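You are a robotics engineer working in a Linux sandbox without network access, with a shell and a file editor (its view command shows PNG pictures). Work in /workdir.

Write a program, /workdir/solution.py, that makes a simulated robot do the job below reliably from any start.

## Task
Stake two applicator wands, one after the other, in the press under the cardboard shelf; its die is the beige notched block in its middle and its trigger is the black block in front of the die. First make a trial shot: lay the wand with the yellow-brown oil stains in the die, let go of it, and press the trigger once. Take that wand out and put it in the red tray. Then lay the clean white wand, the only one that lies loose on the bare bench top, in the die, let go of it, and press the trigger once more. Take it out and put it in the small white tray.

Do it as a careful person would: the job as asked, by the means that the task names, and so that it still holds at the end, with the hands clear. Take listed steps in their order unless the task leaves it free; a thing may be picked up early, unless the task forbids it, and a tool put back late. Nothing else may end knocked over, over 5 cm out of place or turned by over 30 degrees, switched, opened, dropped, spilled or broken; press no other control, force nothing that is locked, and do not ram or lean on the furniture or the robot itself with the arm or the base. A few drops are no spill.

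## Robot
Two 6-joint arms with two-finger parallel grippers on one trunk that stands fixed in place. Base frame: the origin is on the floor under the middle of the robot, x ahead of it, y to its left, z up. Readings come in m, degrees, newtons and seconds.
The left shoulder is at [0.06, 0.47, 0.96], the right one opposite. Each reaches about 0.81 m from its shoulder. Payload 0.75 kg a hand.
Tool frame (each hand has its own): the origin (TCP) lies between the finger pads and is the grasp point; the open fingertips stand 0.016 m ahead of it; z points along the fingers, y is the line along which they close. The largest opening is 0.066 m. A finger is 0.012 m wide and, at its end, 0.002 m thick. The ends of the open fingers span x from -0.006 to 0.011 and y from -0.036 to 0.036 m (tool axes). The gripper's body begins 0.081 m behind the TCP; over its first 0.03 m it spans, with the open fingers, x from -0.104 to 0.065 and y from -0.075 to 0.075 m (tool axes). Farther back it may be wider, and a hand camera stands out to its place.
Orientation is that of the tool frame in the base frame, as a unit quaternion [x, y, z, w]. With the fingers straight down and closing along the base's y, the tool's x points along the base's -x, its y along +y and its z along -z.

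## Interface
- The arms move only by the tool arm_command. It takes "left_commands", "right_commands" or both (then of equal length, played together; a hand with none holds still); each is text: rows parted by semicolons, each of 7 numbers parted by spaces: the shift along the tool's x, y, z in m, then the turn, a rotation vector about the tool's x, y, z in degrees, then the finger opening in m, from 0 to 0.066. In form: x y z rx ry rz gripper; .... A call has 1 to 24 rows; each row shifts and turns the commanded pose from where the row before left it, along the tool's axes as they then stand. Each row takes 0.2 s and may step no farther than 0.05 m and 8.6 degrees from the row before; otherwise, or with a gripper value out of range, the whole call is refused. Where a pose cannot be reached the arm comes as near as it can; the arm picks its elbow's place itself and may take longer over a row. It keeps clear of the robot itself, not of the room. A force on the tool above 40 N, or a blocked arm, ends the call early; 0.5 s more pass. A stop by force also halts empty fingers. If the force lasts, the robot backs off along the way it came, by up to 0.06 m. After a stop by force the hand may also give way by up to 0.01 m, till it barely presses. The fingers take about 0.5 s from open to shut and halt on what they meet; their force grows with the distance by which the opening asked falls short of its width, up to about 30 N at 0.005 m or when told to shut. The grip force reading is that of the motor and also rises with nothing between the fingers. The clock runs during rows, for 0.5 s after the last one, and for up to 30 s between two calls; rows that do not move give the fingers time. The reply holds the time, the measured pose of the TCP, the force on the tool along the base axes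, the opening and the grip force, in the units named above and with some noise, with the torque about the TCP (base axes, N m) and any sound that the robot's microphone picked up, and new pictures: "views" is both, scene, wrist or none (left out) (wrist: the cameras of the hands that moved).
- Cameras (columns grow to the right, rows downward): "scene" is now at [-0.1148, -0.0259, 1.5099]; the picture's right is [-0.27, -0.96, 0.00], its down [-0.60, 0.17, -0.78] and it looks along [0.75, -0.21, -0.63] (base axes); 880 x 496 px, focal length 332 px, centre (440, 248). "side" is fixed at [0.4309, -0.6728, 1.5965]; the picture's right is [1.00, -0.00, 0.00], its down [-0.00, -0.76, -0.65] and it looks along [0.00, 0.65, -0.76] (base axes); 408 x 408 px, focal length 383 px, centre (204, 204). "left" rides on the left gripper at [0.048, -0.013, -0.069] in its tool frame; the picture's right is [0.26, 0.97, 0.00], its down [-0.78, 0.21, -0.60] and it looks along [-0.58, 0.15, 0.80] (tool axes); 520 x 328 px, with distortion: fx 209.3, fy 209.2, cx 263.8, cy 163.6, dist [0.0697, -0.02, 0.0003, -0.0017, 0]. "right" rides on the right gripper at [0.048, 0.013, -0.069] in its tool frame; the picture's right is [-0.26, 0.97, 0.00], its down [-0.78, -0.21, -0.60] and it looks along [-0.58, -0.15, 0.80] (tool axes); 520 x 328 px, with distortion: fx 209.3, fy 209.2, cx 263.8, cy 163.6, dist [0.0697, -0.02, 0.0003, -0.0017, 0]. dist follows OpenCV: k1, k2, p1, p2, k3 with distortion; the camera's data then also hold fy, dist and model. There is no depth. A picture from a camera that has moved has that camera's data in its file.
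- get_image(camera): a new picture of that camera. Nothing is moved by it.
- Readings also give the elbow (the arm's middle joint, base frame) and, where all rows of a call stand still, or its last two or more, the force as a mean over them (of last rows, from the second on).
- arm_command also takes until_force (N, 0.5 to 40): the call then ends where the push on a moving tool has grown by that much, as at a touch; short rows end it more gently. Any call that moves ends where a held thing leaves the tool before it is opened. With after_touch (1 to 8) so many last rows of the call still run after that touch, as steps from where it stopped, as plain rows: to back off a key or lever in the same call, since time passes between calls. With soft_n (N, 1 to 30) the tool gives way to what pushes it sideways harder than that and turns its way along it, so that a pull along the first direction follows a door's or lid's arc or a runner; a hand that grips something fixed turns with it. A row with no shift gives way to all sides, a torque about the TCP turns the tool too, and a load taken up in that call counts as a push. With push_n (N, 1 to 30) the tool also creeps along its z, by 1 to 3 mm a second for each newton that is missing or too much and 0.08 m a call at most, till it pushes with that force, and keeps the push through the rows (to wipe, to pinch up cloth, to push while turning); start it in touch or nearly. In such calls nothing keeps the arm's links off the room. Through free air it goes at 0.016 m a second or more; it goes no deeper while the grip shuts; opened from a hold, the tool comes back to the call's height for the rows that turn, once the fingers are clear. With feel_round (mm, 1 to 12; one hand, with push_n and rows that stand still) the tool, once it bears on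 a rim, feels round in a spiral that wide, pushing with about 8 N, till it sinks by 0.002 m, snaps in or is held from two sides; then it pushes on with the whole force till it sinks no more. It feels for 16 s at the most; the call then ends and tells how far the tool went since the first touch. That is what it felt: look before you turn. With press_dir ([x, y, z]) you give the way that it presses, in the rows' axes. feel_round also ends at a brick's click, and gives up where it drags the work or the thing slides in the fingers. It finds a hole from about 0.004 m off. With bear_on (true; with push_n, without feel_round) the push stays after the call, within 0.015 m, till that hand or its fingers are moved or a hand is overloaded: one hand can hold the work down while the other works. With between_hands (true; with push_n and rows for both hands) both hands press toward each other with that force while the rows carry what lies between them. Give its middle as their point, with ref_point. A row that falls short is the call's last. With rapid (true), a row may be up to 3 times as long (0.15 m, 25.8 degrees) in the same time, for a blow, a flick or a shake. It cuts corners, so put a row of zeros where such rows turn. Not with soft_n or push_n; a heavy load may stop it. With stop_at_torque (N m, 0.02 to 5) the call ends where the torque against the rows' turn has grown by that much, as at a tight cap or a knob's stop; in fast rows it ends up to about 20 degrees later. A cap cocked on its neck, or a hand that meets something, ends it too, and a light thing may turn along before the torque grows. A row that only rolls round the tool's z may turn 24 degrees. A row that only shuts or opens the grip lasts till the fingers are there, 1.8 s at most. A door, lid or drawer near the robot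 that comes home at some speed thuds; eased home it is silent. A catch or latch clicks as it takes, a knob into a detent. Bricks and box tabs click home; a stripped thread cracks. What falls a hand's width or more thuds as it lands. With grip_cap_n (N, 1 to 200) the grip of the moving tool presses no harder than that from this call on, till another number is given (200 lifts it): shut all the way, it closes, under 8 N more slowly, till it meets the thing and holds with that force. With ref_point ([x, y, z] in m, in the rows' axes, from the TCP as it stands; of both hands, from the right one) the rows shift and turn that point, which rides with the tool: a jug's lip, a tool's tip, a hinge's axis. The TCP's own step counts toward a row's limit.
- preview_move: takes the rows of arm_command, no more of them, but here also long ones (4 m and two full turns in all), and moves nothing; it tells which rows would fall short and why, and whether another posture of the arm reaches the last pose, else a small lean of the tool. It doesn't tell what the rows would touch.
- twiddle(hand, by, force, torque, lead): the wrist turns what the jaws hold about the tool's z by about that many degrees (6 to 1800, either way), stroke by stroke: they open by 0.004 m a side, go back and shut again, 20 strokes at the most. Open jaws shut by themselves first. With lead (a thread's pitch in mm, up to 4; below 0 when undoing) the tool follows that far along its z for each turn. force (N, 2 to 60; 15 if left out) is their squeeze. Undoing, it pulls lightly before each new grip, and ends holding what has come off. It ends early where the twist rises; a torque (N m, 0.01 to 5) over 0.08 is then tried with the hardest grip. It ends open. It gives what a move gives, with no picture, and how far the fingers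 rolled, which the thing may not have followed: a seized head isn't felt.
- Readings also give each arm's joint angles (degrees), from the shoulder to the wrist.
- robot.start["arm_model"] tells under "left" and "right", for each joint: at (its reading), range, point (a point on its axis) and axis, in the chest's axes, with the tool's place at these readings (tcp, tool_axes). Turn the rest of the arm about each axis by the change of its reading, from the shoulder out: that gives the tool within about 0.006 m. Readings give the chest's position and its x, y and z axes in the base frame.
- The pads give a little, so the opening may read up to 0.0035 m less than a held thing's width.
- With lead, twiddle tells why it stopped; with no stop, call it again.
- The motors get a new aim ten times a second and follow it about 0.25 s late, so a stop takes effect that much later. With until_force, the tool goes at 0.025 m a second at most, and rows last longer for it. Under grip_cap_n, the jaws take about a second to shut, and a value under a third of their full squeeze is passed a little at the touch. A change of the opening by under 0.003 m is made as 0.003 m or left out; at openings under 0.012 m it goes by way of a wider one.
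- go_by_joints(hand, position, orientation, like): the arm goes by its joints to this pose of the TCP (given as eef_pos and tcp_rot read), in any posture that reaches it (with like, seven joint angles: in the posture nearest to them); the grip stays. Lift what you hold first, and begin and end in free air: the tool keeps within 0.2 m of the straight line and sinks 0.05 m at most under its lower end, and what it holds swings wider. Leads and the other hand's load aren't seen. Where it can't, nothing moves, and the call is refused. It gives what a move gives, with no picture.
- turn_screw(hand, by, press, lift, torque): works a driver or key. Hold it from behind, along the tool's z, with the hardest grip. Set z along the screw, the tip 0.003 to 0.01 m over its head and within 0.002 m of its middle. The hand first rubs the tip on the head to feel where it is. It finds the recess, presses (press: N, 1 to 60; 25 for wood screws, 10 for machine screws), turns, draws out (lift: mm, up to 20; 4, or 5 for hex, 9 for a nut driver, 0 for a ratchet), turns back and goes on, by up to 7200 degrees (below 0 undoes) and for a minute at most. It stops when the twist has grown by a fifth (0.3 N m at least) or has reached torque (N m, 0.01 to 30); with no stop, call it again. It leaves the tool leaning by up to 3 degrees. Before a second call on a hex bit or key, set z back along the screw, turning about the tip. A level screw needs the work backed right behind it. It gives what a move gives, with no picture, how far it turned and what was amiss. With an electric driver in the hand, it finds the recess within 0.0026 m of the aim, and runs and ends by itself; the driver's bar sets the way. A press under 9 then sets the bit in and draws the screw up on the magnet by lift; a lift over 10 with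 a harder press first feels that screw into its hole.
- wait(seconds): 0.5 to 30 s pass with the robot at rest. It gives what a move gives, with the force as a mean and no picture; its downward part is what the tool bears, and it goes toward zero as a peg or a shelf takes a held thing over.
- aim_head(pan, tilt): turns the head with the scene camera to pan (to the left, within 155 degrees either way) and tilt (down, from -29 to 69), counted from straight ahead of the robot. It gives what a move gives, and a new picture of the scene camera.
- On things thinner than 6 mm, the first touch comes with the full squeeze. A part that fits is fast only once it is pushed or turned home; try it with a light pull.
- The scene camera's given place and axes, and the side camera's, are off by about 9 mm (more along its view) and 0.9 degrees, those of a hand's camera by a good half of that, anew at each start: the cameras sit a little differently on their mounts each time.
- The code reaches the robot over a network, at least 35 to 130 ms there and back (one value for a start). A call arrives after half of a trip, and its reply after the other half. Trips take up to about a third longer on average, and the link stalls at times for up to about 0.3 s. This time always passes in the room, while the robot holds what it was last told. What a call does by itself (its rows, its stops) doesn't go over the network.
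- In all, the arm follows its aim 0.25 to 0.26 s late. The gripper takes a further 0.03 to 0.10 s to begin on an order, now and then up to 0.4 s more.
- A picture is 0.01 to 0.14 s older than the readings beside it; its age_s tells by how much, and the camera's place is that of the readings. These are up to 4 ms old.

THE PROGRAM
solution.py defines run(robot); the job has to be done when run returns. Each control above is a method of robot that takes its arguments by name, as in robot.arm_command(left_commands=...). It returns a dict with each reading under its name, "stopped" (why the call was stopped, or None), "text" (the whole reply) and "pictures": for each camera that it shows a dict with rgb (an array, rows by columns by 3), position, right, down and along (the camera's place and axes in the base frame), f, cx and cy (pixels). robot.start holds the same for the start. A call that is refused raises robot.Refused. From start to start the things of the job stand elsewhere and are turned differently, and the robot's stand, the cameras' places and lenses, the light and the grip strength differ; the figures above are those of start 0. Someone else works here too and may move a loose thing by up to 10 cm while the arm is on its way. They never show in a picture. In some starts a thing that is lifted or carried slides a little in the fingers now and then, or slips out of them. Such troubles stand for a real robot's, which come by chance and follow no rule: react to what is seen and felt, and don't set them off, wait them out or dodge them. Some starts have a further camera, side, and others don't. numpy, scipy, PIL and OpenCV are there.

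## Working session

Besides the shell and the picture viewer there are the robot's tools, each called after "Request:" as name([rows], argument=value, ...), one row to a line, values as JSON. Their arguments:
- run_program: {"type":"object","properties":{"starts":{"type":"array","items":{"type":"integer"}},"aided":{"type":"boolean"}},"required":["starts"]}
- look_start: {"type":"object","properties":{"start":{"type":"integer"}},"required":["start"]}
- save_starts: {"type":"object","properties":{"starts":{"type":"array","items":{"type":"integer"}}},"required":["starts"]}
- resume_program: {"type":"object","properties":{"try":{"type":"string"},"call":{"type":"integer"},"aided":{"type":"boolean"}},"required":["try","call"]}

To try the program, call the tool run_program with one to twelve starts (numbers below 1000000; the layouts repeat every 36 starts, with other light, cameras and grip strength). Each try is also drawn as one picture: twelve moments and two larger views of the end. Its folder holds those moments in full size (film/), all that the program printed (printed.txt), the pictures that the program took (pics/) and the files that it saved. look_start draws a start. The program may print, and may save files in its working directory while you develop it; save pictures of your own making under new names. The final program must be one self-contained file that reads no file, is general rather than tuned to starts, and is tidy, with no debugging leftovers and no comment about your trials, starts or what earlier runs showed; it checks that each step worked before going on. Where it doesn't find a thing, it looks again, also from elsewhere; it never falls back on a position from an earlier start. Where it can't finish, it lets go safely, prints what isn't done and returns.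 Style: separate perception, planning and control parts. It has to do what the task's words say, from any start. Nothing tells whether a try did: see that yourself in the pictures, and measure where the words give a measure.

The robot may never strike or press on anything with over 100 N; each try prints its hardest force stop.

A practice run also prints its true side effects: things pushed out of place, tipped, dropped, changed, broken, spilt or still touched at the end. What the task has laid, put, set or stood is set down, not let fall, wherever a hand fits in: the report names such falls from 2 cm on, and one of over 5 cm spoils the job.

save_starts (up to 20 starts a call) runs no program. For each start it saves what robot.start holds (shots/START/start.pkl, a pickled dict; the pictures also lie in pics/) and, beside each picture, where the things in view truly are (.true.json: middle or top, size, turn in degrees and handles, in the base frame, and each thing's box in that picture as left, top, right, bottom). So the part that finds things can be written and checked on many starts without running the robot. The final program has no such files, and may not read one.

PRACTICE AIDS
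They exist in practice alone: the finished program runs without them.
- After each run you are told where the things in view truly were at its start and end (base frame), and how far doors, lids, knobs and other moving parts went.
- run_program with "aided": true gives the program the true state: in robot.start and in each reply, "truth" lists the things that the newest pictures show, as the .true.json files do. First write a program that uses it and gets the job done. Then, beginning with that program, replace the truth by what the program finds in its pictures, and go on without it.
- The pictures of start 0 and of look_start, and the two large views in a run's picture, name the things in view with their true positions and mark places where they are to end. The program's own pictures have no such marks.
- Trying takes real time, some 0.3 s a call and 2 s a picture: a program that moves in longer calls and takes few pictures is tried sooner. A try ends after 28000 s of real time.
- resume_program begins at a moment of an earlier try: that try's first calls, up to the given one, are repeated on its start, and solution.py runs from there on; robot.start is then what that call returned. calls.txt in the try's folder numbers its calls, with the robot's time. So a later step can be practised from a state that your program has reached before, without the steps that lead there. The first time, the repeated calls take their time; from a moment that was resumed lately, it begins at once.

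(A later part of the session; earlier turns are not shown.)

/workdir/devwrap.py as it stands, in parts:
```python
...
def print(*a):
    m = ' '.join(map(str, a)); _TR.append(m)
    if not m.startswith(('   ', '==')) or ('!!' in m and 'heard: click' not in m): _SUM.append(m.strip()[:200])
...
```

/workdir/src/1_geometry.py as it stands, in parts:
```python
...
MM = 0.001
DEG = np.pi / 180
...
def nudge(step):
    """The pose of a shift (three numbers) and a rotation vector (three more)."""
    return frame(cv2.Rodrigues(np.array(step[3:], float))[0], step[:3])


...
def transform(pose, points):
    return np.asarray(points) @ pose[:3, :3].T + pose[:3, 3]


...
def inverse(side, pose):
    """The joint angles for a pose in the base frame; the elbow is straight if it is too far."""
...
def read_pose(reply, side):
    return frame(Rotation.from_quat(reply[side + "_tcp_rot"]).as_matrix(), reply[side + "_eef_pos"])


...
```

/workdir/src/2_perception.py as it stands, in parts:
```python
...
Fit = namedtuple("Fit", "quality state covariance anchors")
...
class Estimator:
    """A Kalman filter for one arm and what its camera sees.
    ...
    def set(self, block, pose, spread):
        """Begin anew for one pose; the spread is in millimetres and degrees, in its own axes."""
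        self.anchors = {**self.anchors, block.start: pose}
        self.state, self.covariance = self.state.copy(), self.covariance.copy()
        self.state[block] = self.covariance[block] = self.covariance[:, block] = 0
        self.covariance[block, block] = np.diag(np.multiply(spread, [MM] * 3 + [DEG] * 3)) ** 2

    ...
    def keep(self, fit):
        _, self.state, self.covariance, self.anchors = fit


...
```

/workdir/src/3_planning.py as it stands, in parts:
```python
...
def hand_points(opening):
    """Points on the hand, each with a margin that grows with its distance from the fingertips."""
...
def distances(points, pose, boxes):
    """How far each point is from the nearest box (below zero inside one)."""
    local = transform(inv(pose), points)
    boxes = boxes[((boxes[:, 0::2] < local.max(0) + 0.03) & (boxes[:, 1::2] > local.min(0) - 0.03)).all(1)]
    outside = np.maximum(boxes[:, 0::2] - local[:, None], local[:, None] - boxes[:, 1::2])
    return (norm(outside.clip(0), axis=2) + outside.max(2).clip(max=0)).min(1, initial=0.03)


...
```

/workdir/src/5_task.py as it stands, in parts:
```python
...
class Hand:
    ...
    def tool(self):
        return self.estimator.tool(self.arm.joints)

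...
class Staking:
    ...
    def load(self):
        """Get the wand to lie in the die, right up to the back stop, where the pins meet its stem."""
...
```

```bash
cd /workdir && echo START0; sed -n '/left lay_in_tray/,$p' runs/018_start0/trace.txt | cut -c1-150; echo START11; sed -n '/left lay_in_die/,$p' runs/018_start11/trace.txt | cut -c1-170
```

```text
START0
== left lay_in_tray #219
== left find_tray #219
   #220 travel(1) ([ 40. 390. 200.] y15 p38 r0) err [-3.6 -1.7 -0.4] rot 0.9 e96
   #221 held q0.18 FAIL ([ 45.7 390.9 189.6] h15.3 d-2.6) true [ 58 396 189] err [ 3.6 -0.7  1.4] tilt 87 intool [ 1.9 -0.2 13.3]
   #221 held q0.21 FAIL ([ 45.7 390.9 189.6] h15.3 d-2.6) true [ 58 396 189] err [ 3.6 -0.7  1.4] tilt 87 intool [ 1.9 -0.2 13.3]
   #221 tray q0.25 FAIL ([173.1 227.1   0. ] h0.0 d-0.0)
   #221 tray q0.35 FAIL ([291.2 249.7   0. ] h8.0 d-0.0)
   #221 tray q0.22 FAIL ([173.1 239.4   0. ] h-12.0 d-0.0)
   #222 travel(1) ([ 60. 460. 240.] y25 p38 r0) err [-2.1 -0.1 -2. ] rot 1.0 e90
   #223 held q0.27 FAIL ([ 66.7 464.  229. ] h25.0 d-2.2) true [ 78 472 228] err [ 3.6 -1.   1.6] tilt 87 intool [ 1.9 -0.2 13.3]
   #223 held q0.28 FAIL ([ 66.7 464.  229. ] h25.0 d-2.2) true [ 78 472 228] err [ 3.6 -1.   1.6] tilt 87 intool [ 1.9 -0.2 13.3]
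   #223 tray q0.40 ([ 12.2 387.1   0.5] h89.8 d-0.0)
   #224 travel(1) ([  0.9 367.4  71.8] y60 p27 r-0) err [ 1.3 -2.7  0.6] rot 0.7 e85
   #225 held q0.56 ([  6.7 371.   62. ] h59.6 d8.6) true [ 12 386  59] err [ 3.  -0.9  0.5] tilt 98 intool [ 2.  -0.  13.3]
   #225 tray q0.50 ([  8.5 393.9   1.4] h90.0 d-0.0)
   #226 slide(1) ([ -2.8 374.2  41.8] y60 p27 r-0) err [ 0.6 -5.3  1.7] rot 0.9 e87
   #228 sink(2) ([ -2.8 374.2  26.8] y60 p27 r-0) err [-0.2  1.2 -0.3] rot 0.5 e88
== left release #228
   #230 slide(1) ([ -2.8 375.4  71.4] y60 p27 r1) err [-1.1 -1.4 -2.2] rot 0.8 e87
== left lies_in_tray #231
   #232 lying q0.65 ([ -1.  380.7   9.3] h55.9 d3.9) true [  6 395   9] err [ 2.3 -0.6 -0.8] tilt 90 intool [-22.5  -2.7  60.1]
   #233 travel(1) ([-150.  300.  250.] y10 p20 r0) err [-1.4  0.4  2.7] rot 0.8 e102
both wands are staked and in their trays
calls 233 cpu 69
START11
== left lay_in_die #167
   #168 travel(1) ([-26.9   4.9 103.1] y1 p33 r-30) err [-1.8  1.4 -0.5] rot 0.6 e34
   #169 held q0.70 ([-20.    1.4  93.1] h0.2 d2.7) true [-5  5 94] err [ 1.5 -3.6 -1.7] tilt 95 intool [ 1.9  0.7 12.9]
   #169 press q0.64 tool ([-27.5   7.5 100.2] y1 p32 r-30)
   #170 slide(1) ([-26.9   5.4  82.1] y1 p33 r-30) err [-0.1 -0.7  4.5] rot 0.6 e33
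   #171 held q0.69 ([-18.3  -1.4  77.6] h0.4 d2.6) true [-4  2 80] err [ 2.2 -3.3 -3.2] tilt 95 intool [ 2.   0.9 12.9]
   #171 press q0.64 tool ([-27.1   4.4  85.7] y1 p32 r-30)
   #173 sink(2) ([-26.9   5.6  68. ] y0 p33 r-30) err [-0.8 -0.9  1. ] rot 0.6 e33
   #174 held q0.71 ([-19.1  -0.9  60.6] h-0.2 d2.2) true [-5  2 63] err [ 2.4 -2.9 -3. ] tilt 94 intool [ 2.1  1.  12.9]
   #174 press q0.58 tool ([-27.8   4.6  68.9] y-0 p33 r-30)
   #178 sink(4) ([-27.    5.6  58. ] y0 p33 r-30) err [-1.3 -1.6 -1.7] rot 0.6 e33
   #179 held q0.56 ([-20.3  -1.9  48.6] h-1.6 d1.5) true [-5  2 52] err [ 1.2 -4.4 -3.9] tilt 88 intool [ 1.5  1.4 12.5]
   #179 press q0.56 tool ([-28.3   3.9  56.5] y0 p33 r-30)
   #181 held q0.63 ([-15.6   0.4  49.6] h-1.4 d1.1) true [-1  4 53] err [ 1.9 -4.  -3.7] tilt 88 intool [ 1.4  1.4 12.4]
   #181 press q0.57 tool ([-23.8   6.1  57.2] y0 p33 r-30)
   #183 held q0.68 ([-13.3   0.4  49.7] h-1.7 d0.7) true [ 2  4 53] err [ 1.2 -4.1 -3.5] tilt 87 intool [ 1.3  1.4 12.2]
   #183 press q0.57 tool ([-21.1   6.5  56.9] y-0 p33 r-30)
== left release #183
   #185 slide(1) ([-20.7  33.6 101.3] y0 p33 r-30) err [-3.3 -1.  -7.9] rot 0.8 e45
   #187 press q0.65 tool ([-24.9  33.4  92.7] y0 p33 r-30)
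   #187 lying q0.27 FAIL ([-14.2   0.   46. ] h0.0 d-0.0) true [ 0  8 51] err [ 2.3 -8.  -5. ] tilt 79 intool [-22.1   6.   53.8]
== left find_wand #187
   #188 travel(1) ([-40. 310. 130.] y5 p35 r0) err [-0.7 -4.1  1.6] rot 0.9 e93
   #190 travel(1) ([-30. 380. 150.] y15 p35 r0) err [-0.9 -1.8 -1.1] rot 0.9 e97
   #191 lying q0.31 FAIL ([ 51.1 342.2   9. ] h84.0 d0.0) true [ 0  8 51] err [ 52.8 350.6 -42. ] tilt 79 intool [-22.6  54.2 155.3]
   #192 travel(1) ([-50. 250. 120.] y-0 p40 r0) err [-1.6 -0.   3.7] rot 1.0 e90
   #193 lying q0.35 FAIL ([  8.6 170.2   9. ] h-96.0 d-0.0) true [ 0  8 51] err [  6.8 145.8 -42. ] tilt 79 intool [-28.4  77.5 127.1]
   #193 lying q0.48 ([  4.8 121.7   9.1] h91.2 d-0.9) true [ 0  8 51] err [  4.5 130.2 -41.6] tilt 79 intool [-32.2 126.4 124.4]
   stained False [0.12, 0.09]
try: _run(_Proxy(robot))
         ~~~~^^^^^^^^^^^^^^^
  File "solution.py", line 1359, in run
    staking.carry_out()
    ~~~~~~~~~~~~~~~~~^^
  File "solution.py", line 1406, in g
    out = f(self, *a, **k)
  File "solution.py", line 1340, in carry_out
    self.load()
    ~~~~~~~~~^^
  File "solution.py", line 1296, in load
    hand.take_for_die(hand.find_wand(self.stained))
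                      ~~~~~~~~~~~~~~^^^^^^^^^^^^^^
  File "solution.py", line 1406, in g
    out = f(self, *a, **k)
  File "solution.py", line 1117, in find_wand
    return resting(wand, 0, self.planner.floor(wand))
                            ~~~~~~~~~~~~~~~~~~^^^^^^
  File "solution.py", line 734, in floor
    return next(height for height in (0.0, TRAY_FLOOR, BASE_PLATE[5], wand[2, 3] - CAP_RADIUS)
                if height > BASE_PLATE[5] or self.room(np.r_[wand[:2, 3], height + MM / 2][None]) > 0)
StopIteration

calls 193 cpu 55
```

```bash
cd /workdir && echo START4; sed -n '1,30p' runs/018_start4/trace.txt | cut -c1-150; sed -n '/left lay_in_tray/,$p' runs/018_start4/trace.txt | grep -v 'held q\|sink\|slide' | cut -c1-150
```

```text
START4
== right find_press #2
   #6 wide press q0.75
   #7 travel(1) ([-40.  -0. 125.] y-0 p35 r10) err [ 0.1 -2.7  0.9] rot 0.4 e40
   #8 press q0.71 tool ([-37.7  -4.2 125.4] y-0 p35 r10)
   #9 travel(1) ([-30. -50. 105.] y-0 p35 r6) err [-0.2  0.2 -3.5] rot 0.3 e53
   #10 press q0.70 tool ([-30.6 -49.9 102. ] y-0 p35 r6)
== right find_tray #10
   #11 travel(1) ([  40. -390.  200.] y-15 p38 r0) err [0.3 0.8 1.4] rot 0.9 e95
   #12 tray q0.58 ([ 100.4 -415.7    0.3] h-55.8 d-0.2)
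== right find_wand #12
   #13 travel(1) ([ -40. -310.  130.] y-5 p35 r0) err [2.5 2.  3.1] rot 1.1 e107
   #14 lying q0.62 ([  65.7 -193.9    9.1] h-178.8 d-0.2) true [ -20 -304    9] err [ 69.2 109.8   0.1] tilt 90 intool [   5.8 -119.5  157.1]
   stained False [0.04, 0.01]
   #15 travel(1) ([ -30. -380.  150.] y-15 p35 r0) err [-0.9  0.5  1.1] rot 0.8 e110
   #16 lying q0.78 ([ -19. -286.    9.] h-89.6 d0.7) true [ -20 -304    9] err [ 1.1  1.5 -0.2] tilt 90 intool [-92.6 -91.2 110.2]
   stained False [0.11, 0.03]
   #16 lying q0.30 FAIL ([ 117.1 -337.2    9. ] h-60.0 d-0.0) true [ -20 -304    9] err [145.4 -47.4   0. ] tilt 90 intool [ 26.5 -77.8 192.6]
   #17 travel(1) ([ -50. -250.  120.] y-0 p40 r0) err [-1.2 -0.3  2.1] rot 0.4 e104
   #18 lying q0.39 FAIL ([  40.6 -121.7    9. ] h96.0 d-0.0) true [ -20 -304    9] err [ 58.8 198.7  -0. ] tilt 90 intool [  -3.8 -127.8  146.2]
   #19 travel(1) ([  30. -410.  170.] y-15 p38 r0) err [-3.7  1.6 -2.6] rot 1.1 e103
   #20 lying q0.39 FAIL ([ 183.4 -439.     9. ] h126.0 d0.0) true [ -20 -304    9] err [ 193.7 -121.7    0. ] tilt 90 intool [ 29.2  -9.1 223.2]
   #20 lying q0.31 FAIL ([  29.9 -382.9    9. ] h42.0 d-0.0) true [ -20 -304    9] err [ 62.2 -67.9  -0. ] tilt 90 intool [-99.9 -22.9 124. ]
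   #20 lying q0.36 FAIL ([ 113.4 -334.6    9. ] h-60.0 d-0.0) true [ -20 -304    9] err [141.6 -44.8   0. ] tilt 90 intool [-46.9 -91.5 166.3]
   #21 travel(1) ([ -60. -150.  130.] y-0 p35 r0) err [-1.3 -1.5  1.7] rot 0.2 e82
   #22 lying q0.57 ([  32.  -160.4    9.2] h91.2 d-0.1) true [ -20 -304    9] err [ 51.7 160.1   0.2] tilt 90 intool [  6.2   8.2 152.6]
   stained False [0.04, 0.04]
   #22 lying q0.53 ([   1.4 -220.7    9.1] h90.7 d-0.5) true [ -20 -304    9] err [21.2 99.8  0.3] tilt 90 intool [-18.7  68.9 134.7]
   stained False [0.02, 0.04]
   #22 lying q0.30 FAIL ([ -74.5 -165.2    9. ] h-78.0 d-0.0) true [ -20 -304    9] err [-51.  122.7   0. ] tilt 90 intool [-81.   13.3  91.4]
   #23 travel(1) ([-60. -30. 130.] y-0 p35 r14) err [ 0.1 -1.   1.4] rot 0.3 e59
== left lay_in_tray #228
== left find_tray #228
   #229 travel(1) ([ 40. 390. 200.] y15 p38 r0) err [-1.5 -1.7 -2.4] rot 1.0 e103
   #230 tray q0.39 FAIL ([298.9 256.8  -0. ] h4.0 d-0.0)
   #230 tray q0.25 FAIL ([150.2 209.5   0. ] h88.0 d0.0)
   #230 tray q0.27 FAIL ([172.  231.3  -0. ] h0.0 d0.0)
   #231 travel(1) ([ 60. 460. 240.] y25 p38 r0) err [-2.  -1.3 -3. ] rot 1.2 e93
   #232 tray q0.40 ([236.8 215.6  -0.9] h9.7 d-0.0)
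clean wand: the left hand has no way to get into the white tray
== left get_clear #232
== left put_down #233
   #234 travel(1) ([ 16.4 370.3  65.3] y30 p35 r0) err [ 0.6 -0.9  1.4] rot 0.5 e108
== left release #237
== left over_die #241
   #242 travel(1) ([-22.8   0.  100. ] y-0 p35 r0) err [ 0.5  2.3 -0.8] rot 0.3 e69
   #243 press q0.72 tool ([-23.    3.8  95.3] y-0 p35 r0)
   #243 lying q0.40 FAIL ([-14.2   0.   46. ] h0.0 d-0.0) true [ 39 383  14] err [ -36.7 -383.    32. ] tilt 79 intool [-20.8   4.1  45.6]
== left find_wand #243
   #244 travel(1) ([-40. 310. 130.] y5 p35 r0) err [ 1.2 -0.9  3.1] rot 0.6 e120
   #245 lying q0.72 ([ 24.5 374.7   9. ] h30.3 d-1.3) true [ 39 383  14] err [-0.3  0.1 -4.6] tilt 79 intool [-14.8 -60.6 141.1]
   stained False [0.0, 0.01]
== left take_loose #245
   #246 travel(1) ([ -3.1 404.9  78. ] y30 p35 r0) err [ 0.4 -1.6 -0.9] rot 0.9 e114
   #247 lying q0.80 ([ 23.9 374.9   9.4] h26.6 d-2.5) true [ 39 383  14] err [-0.4 -0.8 -3.8] tilt 79 intool [-32.5  36.6  61.6]
   #248 travel(1) ([ 17.1 370.4  63. ] y30 p35 r0) err [ 0.4 -3.1  0.4] rot 0.8 e108
   #249 lying q0.76 ([ 25.6 375.2   9.1] h29.2 d-9.2) true [ 39 383  14] err [ 0.9  0.2 -2.3] tilt 79 intool [-22.9  -4.5  51.7]
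   #251 lying q0.66 ([ 24.5 375.    9. ] h28.7 d-0.0) true [ 39 383  14] err [ 0.  -0.1 -5. ] tilt 79 intool [-11.5  -4.2  30.2]
   #254 lying q0.61 ([ 24.3 375.    9. ] h28.6 d-0.0) true [ 39 383  14] err [-0.2 -0.1 -5. ] tilt 79 intool [-3.1  2.5 19.4]
   #257 lying q0.66 ([ 24.1 375.    9. ] h28.6 d-0.1) true [ 39 383  14] err [-0.4 -0.1 -5. ] tilt 79 intool [ 3.5 -0.9 11.9]
   #258 fingers -> 17.3 force 10.3
== left lay_in_tray #260
== left find_tray #260
   #261 travel(1) ([ 40. 390. 200.] y15 p38 r0) err [-1.5  0.1 -2.8] rot 0.8 e103
   #262 tray q0.31 FAIL ([287.9 253.1   0. ] h4.0 d0.0)
   #262 tray q0.24 FAIL ([168.9 228.2   0. ] h0.0 d-0.0)
   #262 tray q0.28 FAIL ([153.4 218.8   0. ] h88.0 d0.0)
   #263 travel(1) ([ 60. 460. 240.] y25 p38 r0) err [-1.8 -0.9 -3.7] rot 0.9 e94
   #264 tray q0.31 FAIL ([  8.1 347.8   0. ] h88.0 d-0.0)
   #264 tray q0.33 FAIL ([304.  300.1   0. ] h4.0 d0.0)
   #264 tray q0.42 ([239.1 218.2  -0.2] h8.8 d-0.0)
clean wand: the left hand has no way to get into the white tray
== left get_clear #264
== left put_down #265
   #266 travel(1) ([ 16.7 370.4  64.2] y32 p35 r0) err [ 0.2 -0.6  1.4] rot 0.5 e107
== left release #269
== left over_die #273
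   #274 travel(1) ([-22.8   0.  100. ] y-0 p35 r0) err [1.4 0.1 1.4] rot 0.3 e68
   #275 press q0.73 tool ([-21.4   1.   99.6] y0 p35 r0)
   #275 lying q0.39 FAIL ([-14.2   0.   46. ] h0.0 d-0.0) true [ 40 384  14] err [ -37.7 -384.    32. ] tilt 79 intool [-24.8   1.1  48.1]
== left find_wand #275
   #276 travel(1) ([-40. 310. 130.] y5 p35 r0) err [ 2.2 -1.5  2.8] rot 0.7 e120
   #277 lying q0.68 ([ 25.7 375.2   9. ] h32.3 d-1.0) true [ 40 384  14] err [-0.3  0.  -4.7] tilt 79 intool [-14.6 -62.3 140.8]
   stained False [0.0, 0.01]
== left take_loose #277
   #278 travel(1) ([ -2.9 404.4  78. ] y32 p35 r0) err [-0.2 -1.  -0.1] rot 0.8 e113
   #279 lying q0.78 ([ 25.3 375.3   9.4] h29.0 d-2.6) true [ 40 384  14] err [-0.3 -0.7 -3.8] tilt 79 intool [-33.3  38.1  62. ]
   #280 travel(1) ([ 18.5 370.6  63. ] y32 p35 r0) err [-0.1 -2.  -1.7] rot 0.7 e107
   #281 lying q0.79 ([ 27.1 375.6   9.1] h31.3 d-8.5) true [ 40 384  14] err [ 1.1  0.1 -2.5] tilt 79 intool [-22.   -3.2  50. ]
   #283 lying q0.67 ([ 26.1 375.4   9. ] h30.3 d-0.0) true [ 40 384  14] err [ 0.4 -0.3 -5. ] tilt 79 intool [-10.2  -2.1  29.4]
   #286 lying q0.63 ([ 26.  375.4   9. ] h30.3 d-0.0) true [ 40 384  14] err [ 0.2 -0.3 -5. ] tilt 79 intool [-3.7  0.9 19.7]
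   #291 lying q0.64 ([ 25.7 375.4   9. ] h30.3 d-0.1) true [ 40 384  14] err [-0.1 -0.3 -5. ] tilt 79 intool [ 3.6  0.  10.8]
   #292 fingers -> 17.3 force 9.0
== left lay_in_tray #294
== left find_tray #294
   #295 travel(1) ([ 40. 390. 200.] y15 p38 r0) err [-0.5 -0.6 -2.8] rot 0.9 e103
   #296 tray q0.36 FAIL ([287.8 249.5   0. ] h8.0 d0.0)
   #296 tray q1.00 ([137.7 367.2   0.4] h-0.6 d-0.0)
   #300 travel(4) ([105.7 385.8  78.1] y-2 p17 r-18) err [-0.8 -1.9  1.6] rot 1.2 e76
   #301 tray q0.95 ([139.  368.9  -0.4] h-0.6 d-0.1)
== left release #305
== left lies_in_tray #308
   #309 lying q0.69 ([114.3 380.5  12.3] h-2.4 d-1.7) true [131 375  13] err [-0.2  4.8 -0.2] tilt 90 intool [-8.6 -2.3 64.1]
giving up: the left hand has no way to pass
== right get_clear #309
   #312 travel(1) ([-150. -300.  250.] y-10 p20 r-0) err [-0.7  2.5  5.6] rot 0.9 e100
== left get_clear #312
   #318 travel(4) ([-150.  300.  250.] y10 p20 r0) err [-0.2  1.   5.4] rot 1.1 e115
both wands are staked and in their trays
calls 318 cpu 116
```

```bash
cd /workdir && cat pv.py dv.py | head -80; ls runs/018_start4/pics | head; ls runs/018_start4/film; sed -n '30,400p' runs/018_start4/trace.txt | grep 'travel\|==' | tail -32 | cut -c1-120
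```

```text
import sys,pickle,cv2,numpy as np
from dv import *
# pv.py run n1,n2,... [scale] [box]
L=pickle.load(open(glob.glob('runs/%s*/log.pkl'%sys.argv[1])[0],'rb')); N=[int(x) for x in sys.argv[2].split(',')]
s=float(sys.argv[3]) if len(sys.argv)>3 else 1.5; box=eval(sys.argv[4]) if len(sys.argv)>4 else (110,0,300,220); ov=len(sys.argv)>5
ims=[]
for n in N:
    e=[e for e in L if e['n']==n and 'r' in e][0]; side=[k for k in e['r']['pictures'] if k in('left','right')][0]; v=View(e['r'],side); Q=[]
    if ov:
        for t in [t for t in L if t['n']==n and t['name']=='track' and t['block']!=MOUNT]:
            est=Estimator(side,L[0]['r']); est.keep(Fit(*t['fit'])); sh={'WandShape':WAND,'BlockShape':PRESS,'red tray':RED_TRAY,'white tray':WHITE_TRAY}[t['shape']]
            v.cover(v.fingers,est.seen(v,MOUNT)); Q.append(v.outline(sh,est.seen(v,t['block']))[1])
    ims.append(draw(v,Q,s,box,text='#%d'%n))
sheet(ims,min(len(ims),max(1,int(1560/ims[0].shape[1]))))
import pickle, json, glob, time, sys
exec(''.join(open(f).read() for f in sorted(glob.glob('/workdir/src/[1-5]_*.py'))))
np.set_printoptions(precision=2, suppress=True, linewidth=170)
def draw(view,Qs,s=2,box=None,g=1.,text=''):
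    im=cv2.resize((255*(view.rgb[:,:,::-1]/255.)**g).astype(np.uint8),None,fx=s,fy=s,interpolation=cv2.INTER_CUBIC)
    for Q,col in zip(Qs,[(0,0,255),(0,200,0),(255,100,0),(255,0,255),(0,200,255)]*3):
        for u in Q: cv2.circle(im,tuple(np.rint(((u+.5)*s-.5)*8).astype(int).tolist()),6,col,-1,cv2.LINE_AA,3)
    if box is not None: x,y,w,h=box; x=max(0,min(x,520-w)); y=max(0,min(y,328-h)); im=im[int(y*s):int(y*s)+int(h*s),int(x*s):int(x*s)+int(w*s)].copy()
    cv2.putText(im,text,(3,14),0,0.45,(0,0,0),3); cv2.putText(im,text,(3,14),0,0.45,(0,255,255),1)
    return im
def sheet(ims,cols,out='/workdir/tmp/m1.png'):
    h=max(i.shape[0] for i in ims); w=max(i.shape[1] for i in ims)
    ims=[cv2.copyMakeBorder(i,0,h-i.shape[0],0,w-i.shape[1],0) for i in ims]
    while len(ims)%cols: ims.append(np.zeros_like(ims[0]))
    cv2.imwrite(out,np.vstack([np.hstack(ims[i:i+cols]) for i in range(0,len(ims),cols)]))
def tr(r,name):
    for t in r.get('truth',[]):
        if t['name']==name: return t
def true_start(s,name):
    for f in glob.glob('/workdir/shots/%d/pics/*.true.json'%(s%36)):
        for t in json.load(open(f))['things']:
            if t['name']==name: return t
U6=np.array([1000]*3+[180/np.pi]*3)
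def dataset():
    for o in pickle.load(open('/workdir/tmp/set.pkl','rb')):
        if o['k']==0: est=Estimator(o['side'],o['st'])
        est.keep(Fit(*o['after'])); v=View(o['r'],o['side']); v.cover(v.fingers,est.seen(v,MOUNT)); yield o,est,v
def true_wand(s,side,org):
    w=true_start(s,'oil-stained wand' if side=='right' else 'applicator wand'); H=(w['yaw']-90)*DEG
    return frame(rot_z(H),np.array(w['centre'])-.017*np.array([np.cos(H),np.sin(H),0])-org)
000_left.json
000_left.png
000_right.json
000_right.png
000_scene.json
000_scene.png
000_side.json
000_side.png
009_right.json
009_right.png
00_0s.png
01_23s.png
02_63s.png
03_85s.png
04_109s.png
05_154s.png
06_191s.png
07_273s.png
08_338s.png
09_422s.png
10_582s.png
11_622s.png
== left over_die #241
   #242 travel(1) ([-22.8   0.  100. ] y-0 p35 r0) err [ 0.5  2.3 -0.8] rot 0.3 e69
== left find_wand #243
   #244 travel(1) ([-40. 310. 130.] y5 p35 r0) err [ 1.2 -0.9  3.1] rot 0.6 e120
== left take_loose #245
   #246 travel(1) ([ -3.1 404.9  78. ] y30 p35 r0) err [ 0.4 -1.6 -0.9] rot 0.9 e114
   #248 travel(1) ([ 17.1 370.4  63. ] y30 p35 r0) err [ 0.4 -3.1  0.4] rot 0.8 e108
== left lay_in_tray #260
== left find_tray #260
   #261 travel(1) ([ 40. 390. 200.] y15 p38 r0) err [-1.5  0.1 -2.8] rot 0.8 e103
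   #263 travel(1) ([ 60. 460. 240.] y25 p38 r0) err [-1.8 -0.9 -3.7] rot 0.9 e94
== left get_clear #264
== left put_down #265
   #266 travel(1) ([ 16.7 370.4  64.2] y32 p35 r0) err [ 0.2 -0.6  1.4] rot 0.5 e107
== left release #269
== left over_die #273
   #274 travel(1) ([-22.8   0.  100. ] y-0 p35 r0) err [1.4 0.1 1.4] rot 0.3 e68
== left find_wand #275
   #276 travel(1) ([-40. 310. 130.] y5 p35 r0) err [ 2.2 -1.5  2.8] rot 0.7 e120
== left take_loose #277
   #278 travel(1) ([ -2.9 404.4  78. ] y32 p35 r0) err [-0.2 -1.  -0.1] rot 0.8 e113
   #280 travel(1) ([ 18.5 370.6  63. ] y32 p35 r0) err [-0.1 -2.  -1.7] rot 0.7 e107
== left lay_in_tray #294
== left find_tray #294
   #295 travel(1) ([ 40. 390. 200.] y15 p38 r0) err [-0.5 -0.6 -2.8] rot 0.9 e103
   #300 travel(4) ([105.7 385.8  78.1] y-2 p17 r-18) err [-0.8 -1.9  1.6] rot 1.2 e76
== left release #305
== left lies_in_tray #308
== right get_clear #309
   #312 travel(1) ([-150. -300.  250.] y-10 p20 r-0) err [-0.7  2.5  5.6] rot 0.9 e100
== left get_clear #312
   #318 travel(4) ([-150.  300.  250.] y10 p20 r0) err [-0.2  1.   5.4] rot 1.1 e115
```

View /workdir/runs/018_start4/film.png

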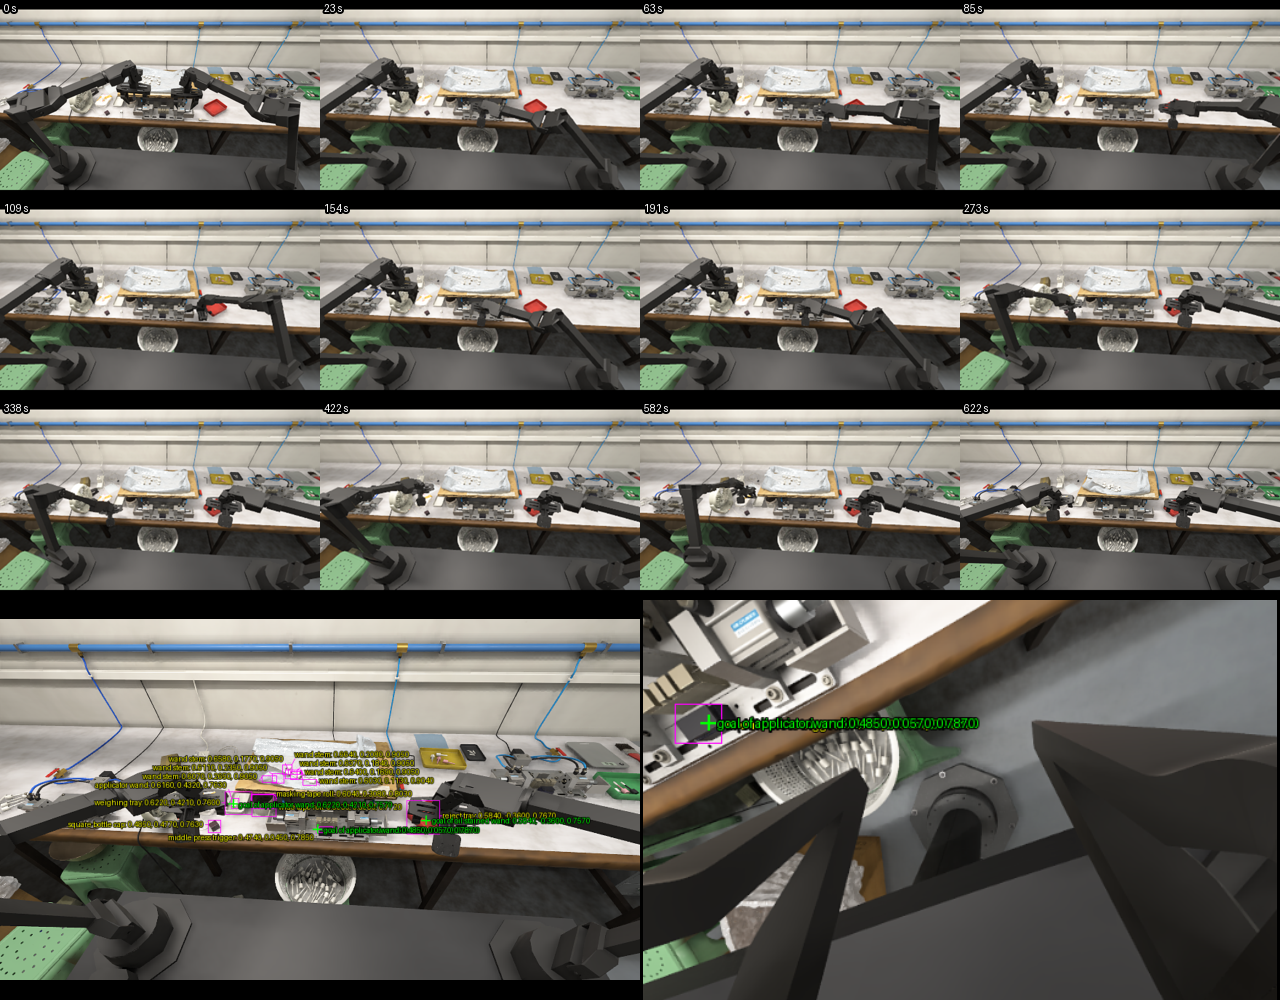

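```bash
cd /workdir && cat > t16.py <<'E'
from dv import *
L=pickle.load(open(glob.glob('runs/%s*/log.pkl'%sys.argv[1])[0],'rb')); side=sys.argv[2]; R=eval(sys.argv[3])
np.set_printoptions(precision=0,suppress=True,linewidth=200)
prev=None
for e in L:
    if 'r' not in e: continue
    r=e['r']
    if e['n'] in R and e['name']=='arm_command' and side+'_commands' in e['args']:
        rows=np.array([[float(x) for x in row.split()] for row in e['args'][side+'_commands'].split(';')])
        T=read_pose(prev,side); J=[]
        for row in rows: T=T@nudge(np.r_[row[:3],row[3:6]*DEG]); J.append(np.r_[T[:3,3]*1000,inverse(side,T)/DEG])
        print('#',e['n'],len(rows),'end',np.array(r[side+'_eef_pos'])*1000,inverse(side,read_pose(r,side))/DEG,r[side+'_joint angles'],np.array(r[side+'_contact_force']))
        if len(sys.argv)>4:
            for j in J[::int(sys.argv[4])]: print('    ',j)
    prev=r
E
python3 t16.py 018_start4 left "range(295,319)" 6
```

```text
# 295 8 end [521. 450. 943.] [ -7.  17. 103.  25.  28. 135.] [7.3, 5.6, 0.0, 114.0, -24.7, 28.1, -135.0] [ 0. -0. -9.]
     [504. 433. 826. -14.  32. 106.  52.  27.  88.]
     [525. 450. 947.  -8.  17. 102.  26.  28. 134.]
# 296 1 end [522. 450. 944.] [ -7.  17. 103.  25.  28. 135.] [7.3, 5.6, 0.0, 114.0, -24.6, 28.1, -135.0] [  0.  -1. -10.]
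     [521. 450. 943.  -7.  17. 103.  25.  28. 135.]
# 297 24 end [461. 446. 938.] [ -7.  10. 109.  12.  36.  46.] [6.8, -1.5, 0.0, 120.5, -11.7, 35.5, -45.8] [-13.   1.  -2.]
     [500. 448. 939.  -8.  14. 108.  24.  27. 134.]
     [461. 449. 927.  -8.   9. 114.  23.  28. 115.]
     [461. 448. 926.  -8.  10. 112.  19.  31.  90.]
     [461. 447. 925.  -7.  11. 110.  14.  34.  66.]
# 298 24 end [463. 443. 936.] [ -1.  13. 104.  -7.  44. -48.] [1.4, 1.7, 0.0, 115.1, 7.3, 43.7, 48.2] [-13.  -1.  -2.]
     [461. 445. 938.  -7.  10. 109.  11.  36.  42.]
     [462. 444. 937.  -6.  11. 107.   6.  38.  18.]
     [462. 444. 937.  -4.  12. 106.   1.  40.  -6.]
     [463. 443. 936.  -3.  12. 105.  -3.  42. -29.]
# 299 24 end [467. 442. 935.] [   6.   16.  102.  -27.   49. -140.] [-5.8, 4.5, 0.0, 113.3, 27.2, 49.1, 139.7] [-12.  -4.  -4.]
     [463. 443. 936.  -1.  13. 104.  -8.  44. -52.]
     [464. 442. 935.   1.  14. 103. -13.  45. -75.]
     [464. 442. 935.   2.  14. 103. -18.  47. -98.]
     [ 465.  442.  934.    4.   15.  102.  -23.   48. -121.]
# 300 17 end [595. 443. 836.] [   6.   46.   76.  -34.   46. -157.] [-5.6, 35.2, 0.0, 86.9, 33.5, 45.9, 157.2] [4. 2. 6.]
     [ 467.  442.  935.    6.   16.  102.  -28.   49. -144.]
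     [ 509.  441.  935.    7.   23.   93.  -30.   52. -160.]
     [ 592.  442.  893.    6.   41.   73.  -30.   53. -162.]
# 301 1 end [595. 443. 836.] [   6.   46.   76.  -34.   46. -157.] [-5.6, 35.2, 0.0, 86.9, 33.5, 45.9, 157.2] [3. 2. 5.]
     [ 595.  443.  836.    6.   46.   76.  -34.   46. -157.]
# 302 5 end [596. 442. 804.] [   5.   50.   76.  -35.   43. -155.] [-5.4, 38.9, 0.0, 87.0, 34.8, 42.9, 154.9] [-4.  0.  4.]
     [ 594.  443.  829.    6.   47.   76.  -34.   46. -155.]
# 303 3 end [600. 444. 800.] [   5.   51.   76.  -35.   41. -154.] [-5.4, 39.4, 0.0, 87.0, 35.4, 41.1, 153.9] [-4. -0. 12.]
     [ 596.  445.  798.    5.   51.   76.  -35.   42. -155.]
# 304 3 end [600. 444. 800.] [   5.   51.   76.  -35.   41. -154.] [-5.4, 39.5, 0.0, 87.0, 35.5, 41.1, 154.3] [-5.  0. 20.]
     [ 599.  446.  795.    5.   51.   76.  -35.   41. -154.]
# 305 3 end [597. 446. 788.] [   5.   52.   76.  -35.   41. -156.] [-5.4, 40.7, 0.0, 86.9, 34.6, 40.9, 156.0] [-9. -1. 17.]
     [ 599.  446.  795.    5.   51.   76.  -35.   41. -154.]
# 306 4 end [597. 446. 786.] [   5.   52.   76.  -34.   41. -156.] [-5.4, 40.9, 0.0, 86.9, 34.6, 40.9, 155.8] [-6. -2. 16.]
     [ 597.  446.  788.    5.   52.   76.  -35.   41. -156.]
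# 307 6 end [594. 457. 827.] [   7.   48.   75.  -32.   47. -158.] [-7.1, 36.7, 0.0, 85.8, 32.4, 47.0, 158.0] [-1. -2. -9.]
     [ 607.  445.  828.    6.   48.   75.  -35.   43. -157.]
# 308 4 end [595. 458. 829.] [   7.   48.   74.  -32.   47. -158.] [-7.1, 36.6, 0.0, 85.5, 32.4, 47.3, 158.0] [-2. -2. -8.]
     [ 594.  457.  827.    7.   48.   75.  -32.   47. -158.]
# 309 1 end [595. 458. 829.] [   7.   48.   74.  -32.   47. -158.] [-7.2, 36.6, 0.0, 85.5, 32.4, 47.3, 158.0] [-2. -1. -8.]
     [ 595.  458.  829.    7.   48.   74.  -32.   47. -158.]
# 313 6 end [593. 472. 868.] [   9.   45.   72.  -31.   54. -160.] [-9.2, 33.4, 0.0, 83.0, 31.0, 54.1, 159.7] [-1. -2. -8.]
     [ 595.  459.  838.    8.   47.   73.  -32.   49. -158.]
# 314 4 end [594. 472. 869.] [   9.   45.   72.  -31.   54. -160.] [-9.2, 33.3, 0.0, 82.9, 31.0, 54.1, 159.7] [-1. -1. -8.]
     [ 593.  472.  868.    9.   45.   72.  -31.   54. -160.]
# 315 24 end [521. 438. 952.] [  3.  26.  82. -20.  61. -77.] [-3.4, 14.9, 0.0, 93.7, 19.7, 61.1, 76.4] [18.  2.  1.]
     [ 592.  469.  886.    9.   43.   70.  -31.   57. -161.]
     [ 577.  463.  932.    8.   38.   70.  -27.   63. -147.]
     [ 556.  453.  937.    7.   34.   75.  -25.   62. -122.]
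     [536. 444. 942.   5.  30.  79. -22.  61. -97.]
# 316 24 end [437. 403. 974.] [-7. 10. 99. -8. 59. 20.] [6.7, -1.4, 0.0, 109.7, 7.8, 58.6, -19.9] [16. -0.  2.]
     [517. 437. 953.   3.  26.  83. -19.  61. -72.]
     [497. 427. 958.   1.  22.  87. -16.  60. -48.]
     [476. 418. 963.  -2.  18.  91. -14.  60. -24.]
     [455. 409. 968.  -4.  14.  95. -11.  59.   0.]
# 317 24 end [355. 368. 995.] [-22.  -6. 112.   6.  59. 110.] [22.3, -17.6, 0.0, 122.8, -6.0, 58.7, -109.7] [12. -4.  1.]
     [434. 401. 974.  -7.   9.  99.  -7.  58.  24.]
     [413. 392. 979. -10.   5. 103.  -4.  58.  47.]
     [392. 384. 984. -14.   1. 106.  -1.  58.  70.]
     [371. 375. 988. -18.  -3. 109.   2.  59.  92.]
# 318 8 end [330. 358. 999.] [-29. -11. 115.  10.  60. 135.] [28.7, -22.1, 0.0, 126.0, -10.4, 59.7, -134.7] [13. -4.  0.]
     [351. 367. 995. -23.  -7. 112.   6.  59. 114.]
     [ 331.  359. 1000.  -28.  -11.  115.   10.   60.  135.]
```

```bash
cd /workdir && python3 - <<'E'
import cv2,numpy as np
a=cv2.imread('runs/018_start4/film/10_582s.png'); b=cv2.imread('runs/018_start4/film/11_622s.png'); print(a.shape)
h,w=a.shape[:2]
c=lambda i: cv2.resize(i[int(h*.22):int(h*.62),int(w*.15):int(w*.7)],(780,320),interpolation=cv2.INTER_CUBIC)
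cv2.imwrite('tmp/m2.png',np.hstack([c(a),c(b)]))
E
python3 pv.py 018_start4 296,301,309,230,232,262 1 "(0,0,520,328)"; python3 - <<'E'
import cv2,numpy as np
cv2.imwrite('/workdir/tmp/m1.png',np.vstack([cv2.imread('/workdir/tmp/m2.png'),cv2.imread('/workdir/tmp/m1.png')]))
E
grep -n '^ *\(29[5-9]\|30[0-9]\|31[0-9]\)' runs/018_start4/calls.txt | cut -c1-60 | head -30
```

```text
(400, 640, 3)
295:295 554.8 s arm_command
296:296 555.6 s arm_command
297:297 567.6 s arm_command
298:298 573.0 s arm_command
299:299 578.5 s arm_command
300:300 582.5 s arm_command
301:301 583.2 s arm_command
302:302 585.0 s arm_command
303:303 586.2 s arm_command
304:304 587.4 s arm_command
305:305 588.6 s arm_command
306:306 590.2 s arm_command
307:307 591.9 s arm_command
308:308 593.5 s arm_command
309:309 594.3 s arm_command
310:310 597.7 s arm_command
311:311 599.1 s arm_command
312:312 600.5 s arm_command
313:313 602.2 s arm_command
314:314 603.6 s arm_command
315:315 609.5 s arm_command
316:316 614.9 s arm_command
317:317 620.2 s arm_command
318:318 622.4 s arm_command
```

View /workdir/tmp/m1.png

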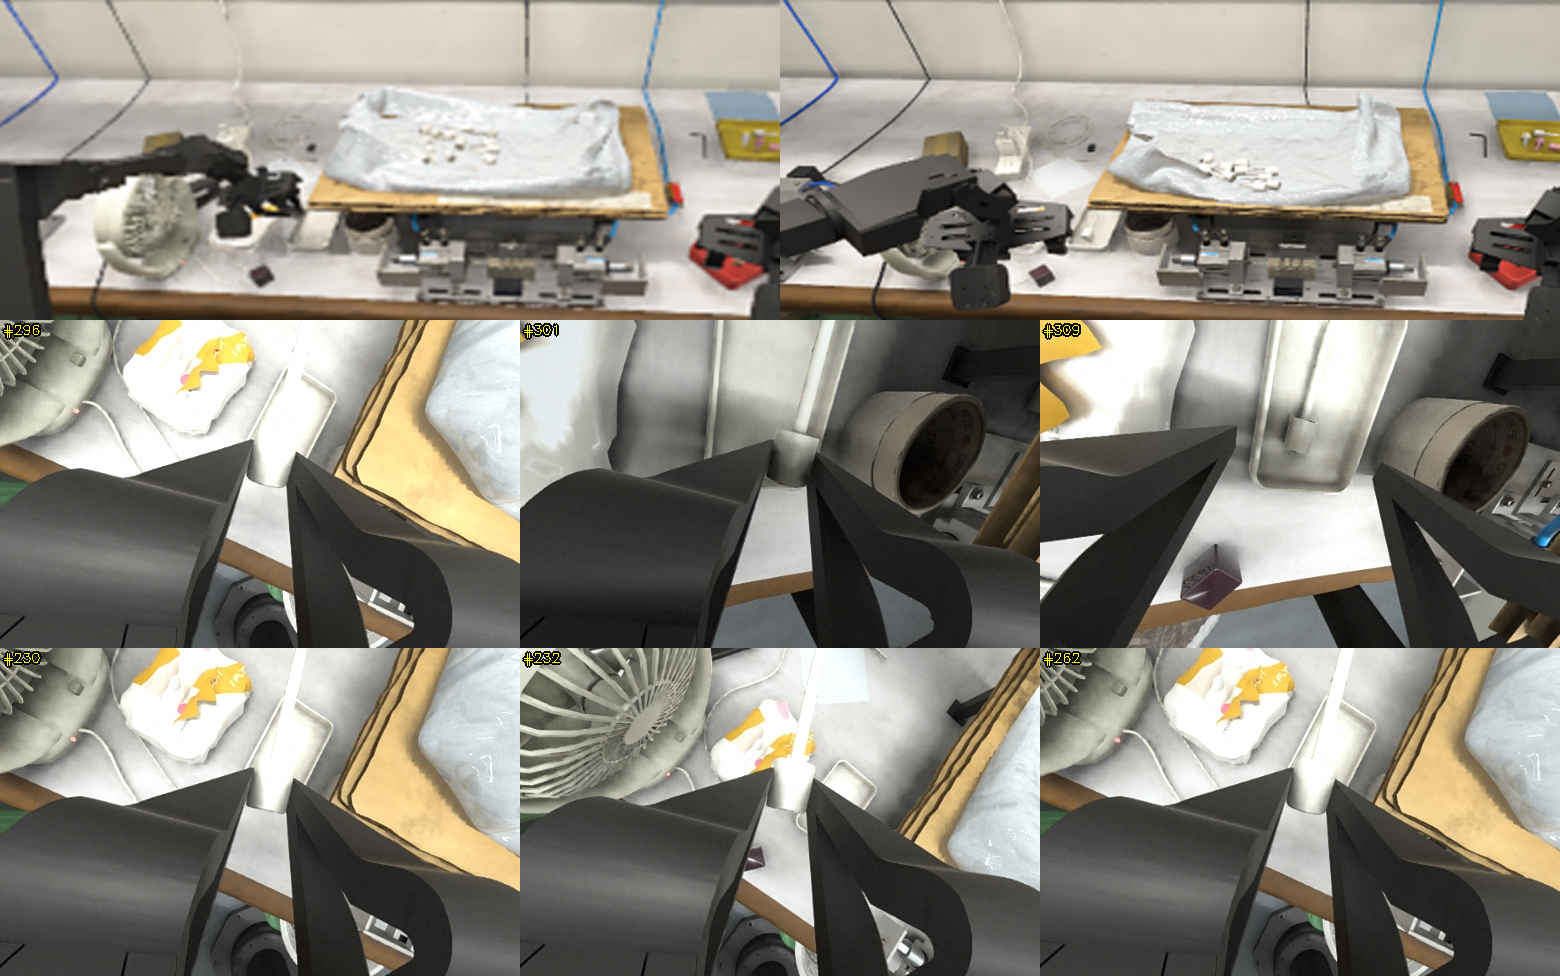

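```bash
cd /workdir && cat body.py | head -40; cat > t17.py <<'E'
from dv import *
L=pickle.load(open(glob.glob('runs/018_start4/log.pkl')[0],'rb')); side='left'
t=[t for t in L if t['n']==301 and t['name']=='track'][-1]
est=Estimator(side,L[0]['r']); est.keep(Fit(*t['fit']))
for e in L:
    if 'r' in e and e['n'] in range(300,310):
        T=est.tool(inverse(side,read_pose(e['r'],side)))
        pts,m=hand_points(0.018); P=transform(T,pts)
        d=distances(P,np.eye(4),MM*np.array([[72, 432, -265, 332, 125, 146]])); i=d.argmin()
        print(e['n'],T[:3,3]*1000,'closest',pts[i]*1000,P[i]*1000,d[i]*1000, 'corner in tool', transform(inv(T),MM*np.array([[72,332,146],[100,332,146],[130,332,146]]))*1000, e['r']['left_contact_force'], e['r']['left_wrist_torque'])
print(set(t['name'] for e in L if 'r' in e for t in e['r'].get('truth',[])))
E
python3 t17.py | tr -s ' ' | tr -d '\n' | sed 's/\(30[0-9] \[\)/\n\1/g'
```

```text
def run(robot):
    r=Arm(robot,'right'); l=Arm(robot,'left')
    o=np.array(truth(robot.start,'middle press die')['top'])-[0,0,0.037]
    LOG.append(dict(side='',tag='start',r=robot.start))
    V=dict(views='wrist',hold=1)
    l.go([0.30,0.40,1.08]); r.go([0.30,-0.40,1.08])
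    for a,sg in ((r,-1),(l,1)):
        a.go([0.38,sg*0.22,1.0],(0,25,0))
        a.go([0.42,sg*0.04,0.96],(0,38,-sg*10),**V,tag='press')
        a.go(o+[-.045,sg*.01,0.115],(0,35,-sg*(30 if sg>0 and o[1]<-.07 else 20)),**V,tag='press')
        a.go(o+[-0.06,sg*.1,0.16],(0,35,-sg*10))
        if sg<0:
            a.go(o+[-0.08,-0.31,0.16],(0,35,0),**V,tag='bench')
            a.go(o+[0.02,-0.39,0.20],(-10,35,0),**V,tag='bench')
            a.go(o+[-0.02,-0.29,0.09],(-90,15,0),**V,tag='wand')
            a.go(o+[-0.05,-0.31,0.16],(-20,25,0))
        else:
            a.go(o+[-0.06,0.31,0.16],(0,35,0),**V,tag='bench')
            a.go(o+[0.02,0.40,0.19],(10,35,0),**V,tag='bench')
            a.go(o+[0.01,0.31,0.07],(19,15,0),**V,tag='wand')
            a.go(o+[-0.03,0.31,0.16],(19,25,0))
        a.go([0.33,sg*0.36,1.05])
    dump()

300 [105.5 384.02 81.05] closest [-1.2 9. 15.7] [108.4 370.25 69.62] 30.0 corner in tool [[-16.5 72.27 -50.52] [ 10.32 70.97 -42.56] [ 39.04 69.58 -34.04]] [4.1, 1.6, 5.6] [-0.06, 0.41, -0.24]
301 [105.3 383.92 80.85] closest [-1.2 9. 15.7] [108.2 370.14 69.42] 30.0 corner in tool [[-16.24 72.23 -50.68] [ 10.57 70.93 -42.72] [ 39.3 69.54 -34.19]] [3.4, 1.8, 5.2] [-0.02, 0.37, -0.26]
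302 [105.73 383.01 48.66] closest [ -6. 75. -81.] [ 73.9 338.7 144.81] 6.698579156613482 corner in tool [[ -7.82 81.8 -80.39] [ 19.05 80.46 -72.61] [ 47.83 79.03 -64.28]] [-3.9, 0.1, 4.2] [-0.28, 0.34, -0.18]
303 [110.37 384.69 44.92] closest [ -6. 75. -81.] [ 76.79 339.43 140.03] 7.426008065831824 corner in tool [[ -9.16 84.18 -85.41] [ 17.54 82.77 -77.09] [ 46.14 81.25 -68.18]] [-3.7, -0.2, 12.5] [-0.55, 0.36, -0.47]
304 [110.45 384.85 44.41] closest [ -6. 75. -81.] [ 77.3 339.67 139.71] 7.6731323061542405 corner in tool [[ -9.63 84.52 -85.76] [ 17.06 83.31 -77.4 ] [ 45.66 82.01 -68.44]] [-5.4, 0.3, 19.5] [-0.74, 0.49, -0.58]
305 [107.09 386.66 33.09] closest [ -6. 75. -81.] [ 77.37 340.59 129.1 ] 8.590150717902867 corner in tool [[ -7.23 88.66 -95.15] [ 19.65 88.18 -87.32] [ 48.45 87.66 -78.93]] [-9.0, -1.4, 17.0] [-0.86, 0.56, -0.17]
306 [106.78 386.86 31.4 ] closest [ -6. 75. -81.] [ 77.13 340.66 127.36] 8.656025142335933 corner in tool [[ -6.54 89.25 -96.66] [ 20.36 88.73 -88.89] [ 49.17 88.17 -80.56]] [-6.1, -2.1, 15.6] [-0.7, 0.49, -0.17]
307 [104.55 398.81 71.57] closest [-18. 75. -81.] [ 64.46 352.75 165.28] 29.31241596196517 corner in tool [[-17.16 88.12 -54.8 ] [ 9.83 87.65 -47.38] [ 38.75 87.15 -39.42]] [-1.3, -1.5, -8.6] [0.1, -0.38, 0.23]
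308 [105.54 399.46 73.33] closest [-1.2 9. 15.7] [108.39 385.81 61.74] 30.0 corner in tool [[-18.67 88.24 -53.11] [ 8.32 87.78 -45.69] [ 37.25 87.28 -37.74]] [-1.7, -2.0, -8.3] [0.1, -0.4, 0.2]
309 [105.74 399.54 73.73] closest [-1.2 9. 15.7] [108.63 385.89 62.15] 30.0 corner in tool [[-18.84 88.2 -52.8 ] [ 8.14 87.73 -45.33] [ 37.04 87.22 -37.32]] [-2.1, -1.1, -8.0] [0.14, -0.35, 0.23]{'plastic bag', 'applicator wand', 'wide tape roll', 'fan rotor', 'fan head', 'middle press trigger', 'reject tray', 'staking pin', 'middle press air lever', 'flocked tip', 'masking tape roll', 'middle press die', 'fan switch', 'oil-stained wand', 'fan cord', 'stapler arm', 'paper tissue', 'finished wand', 'desk fan', 'tissue pack', 'cardboard sheet', 'weighing tray', 'wand stem', 'square bottle cap', 'parts tray'}
```

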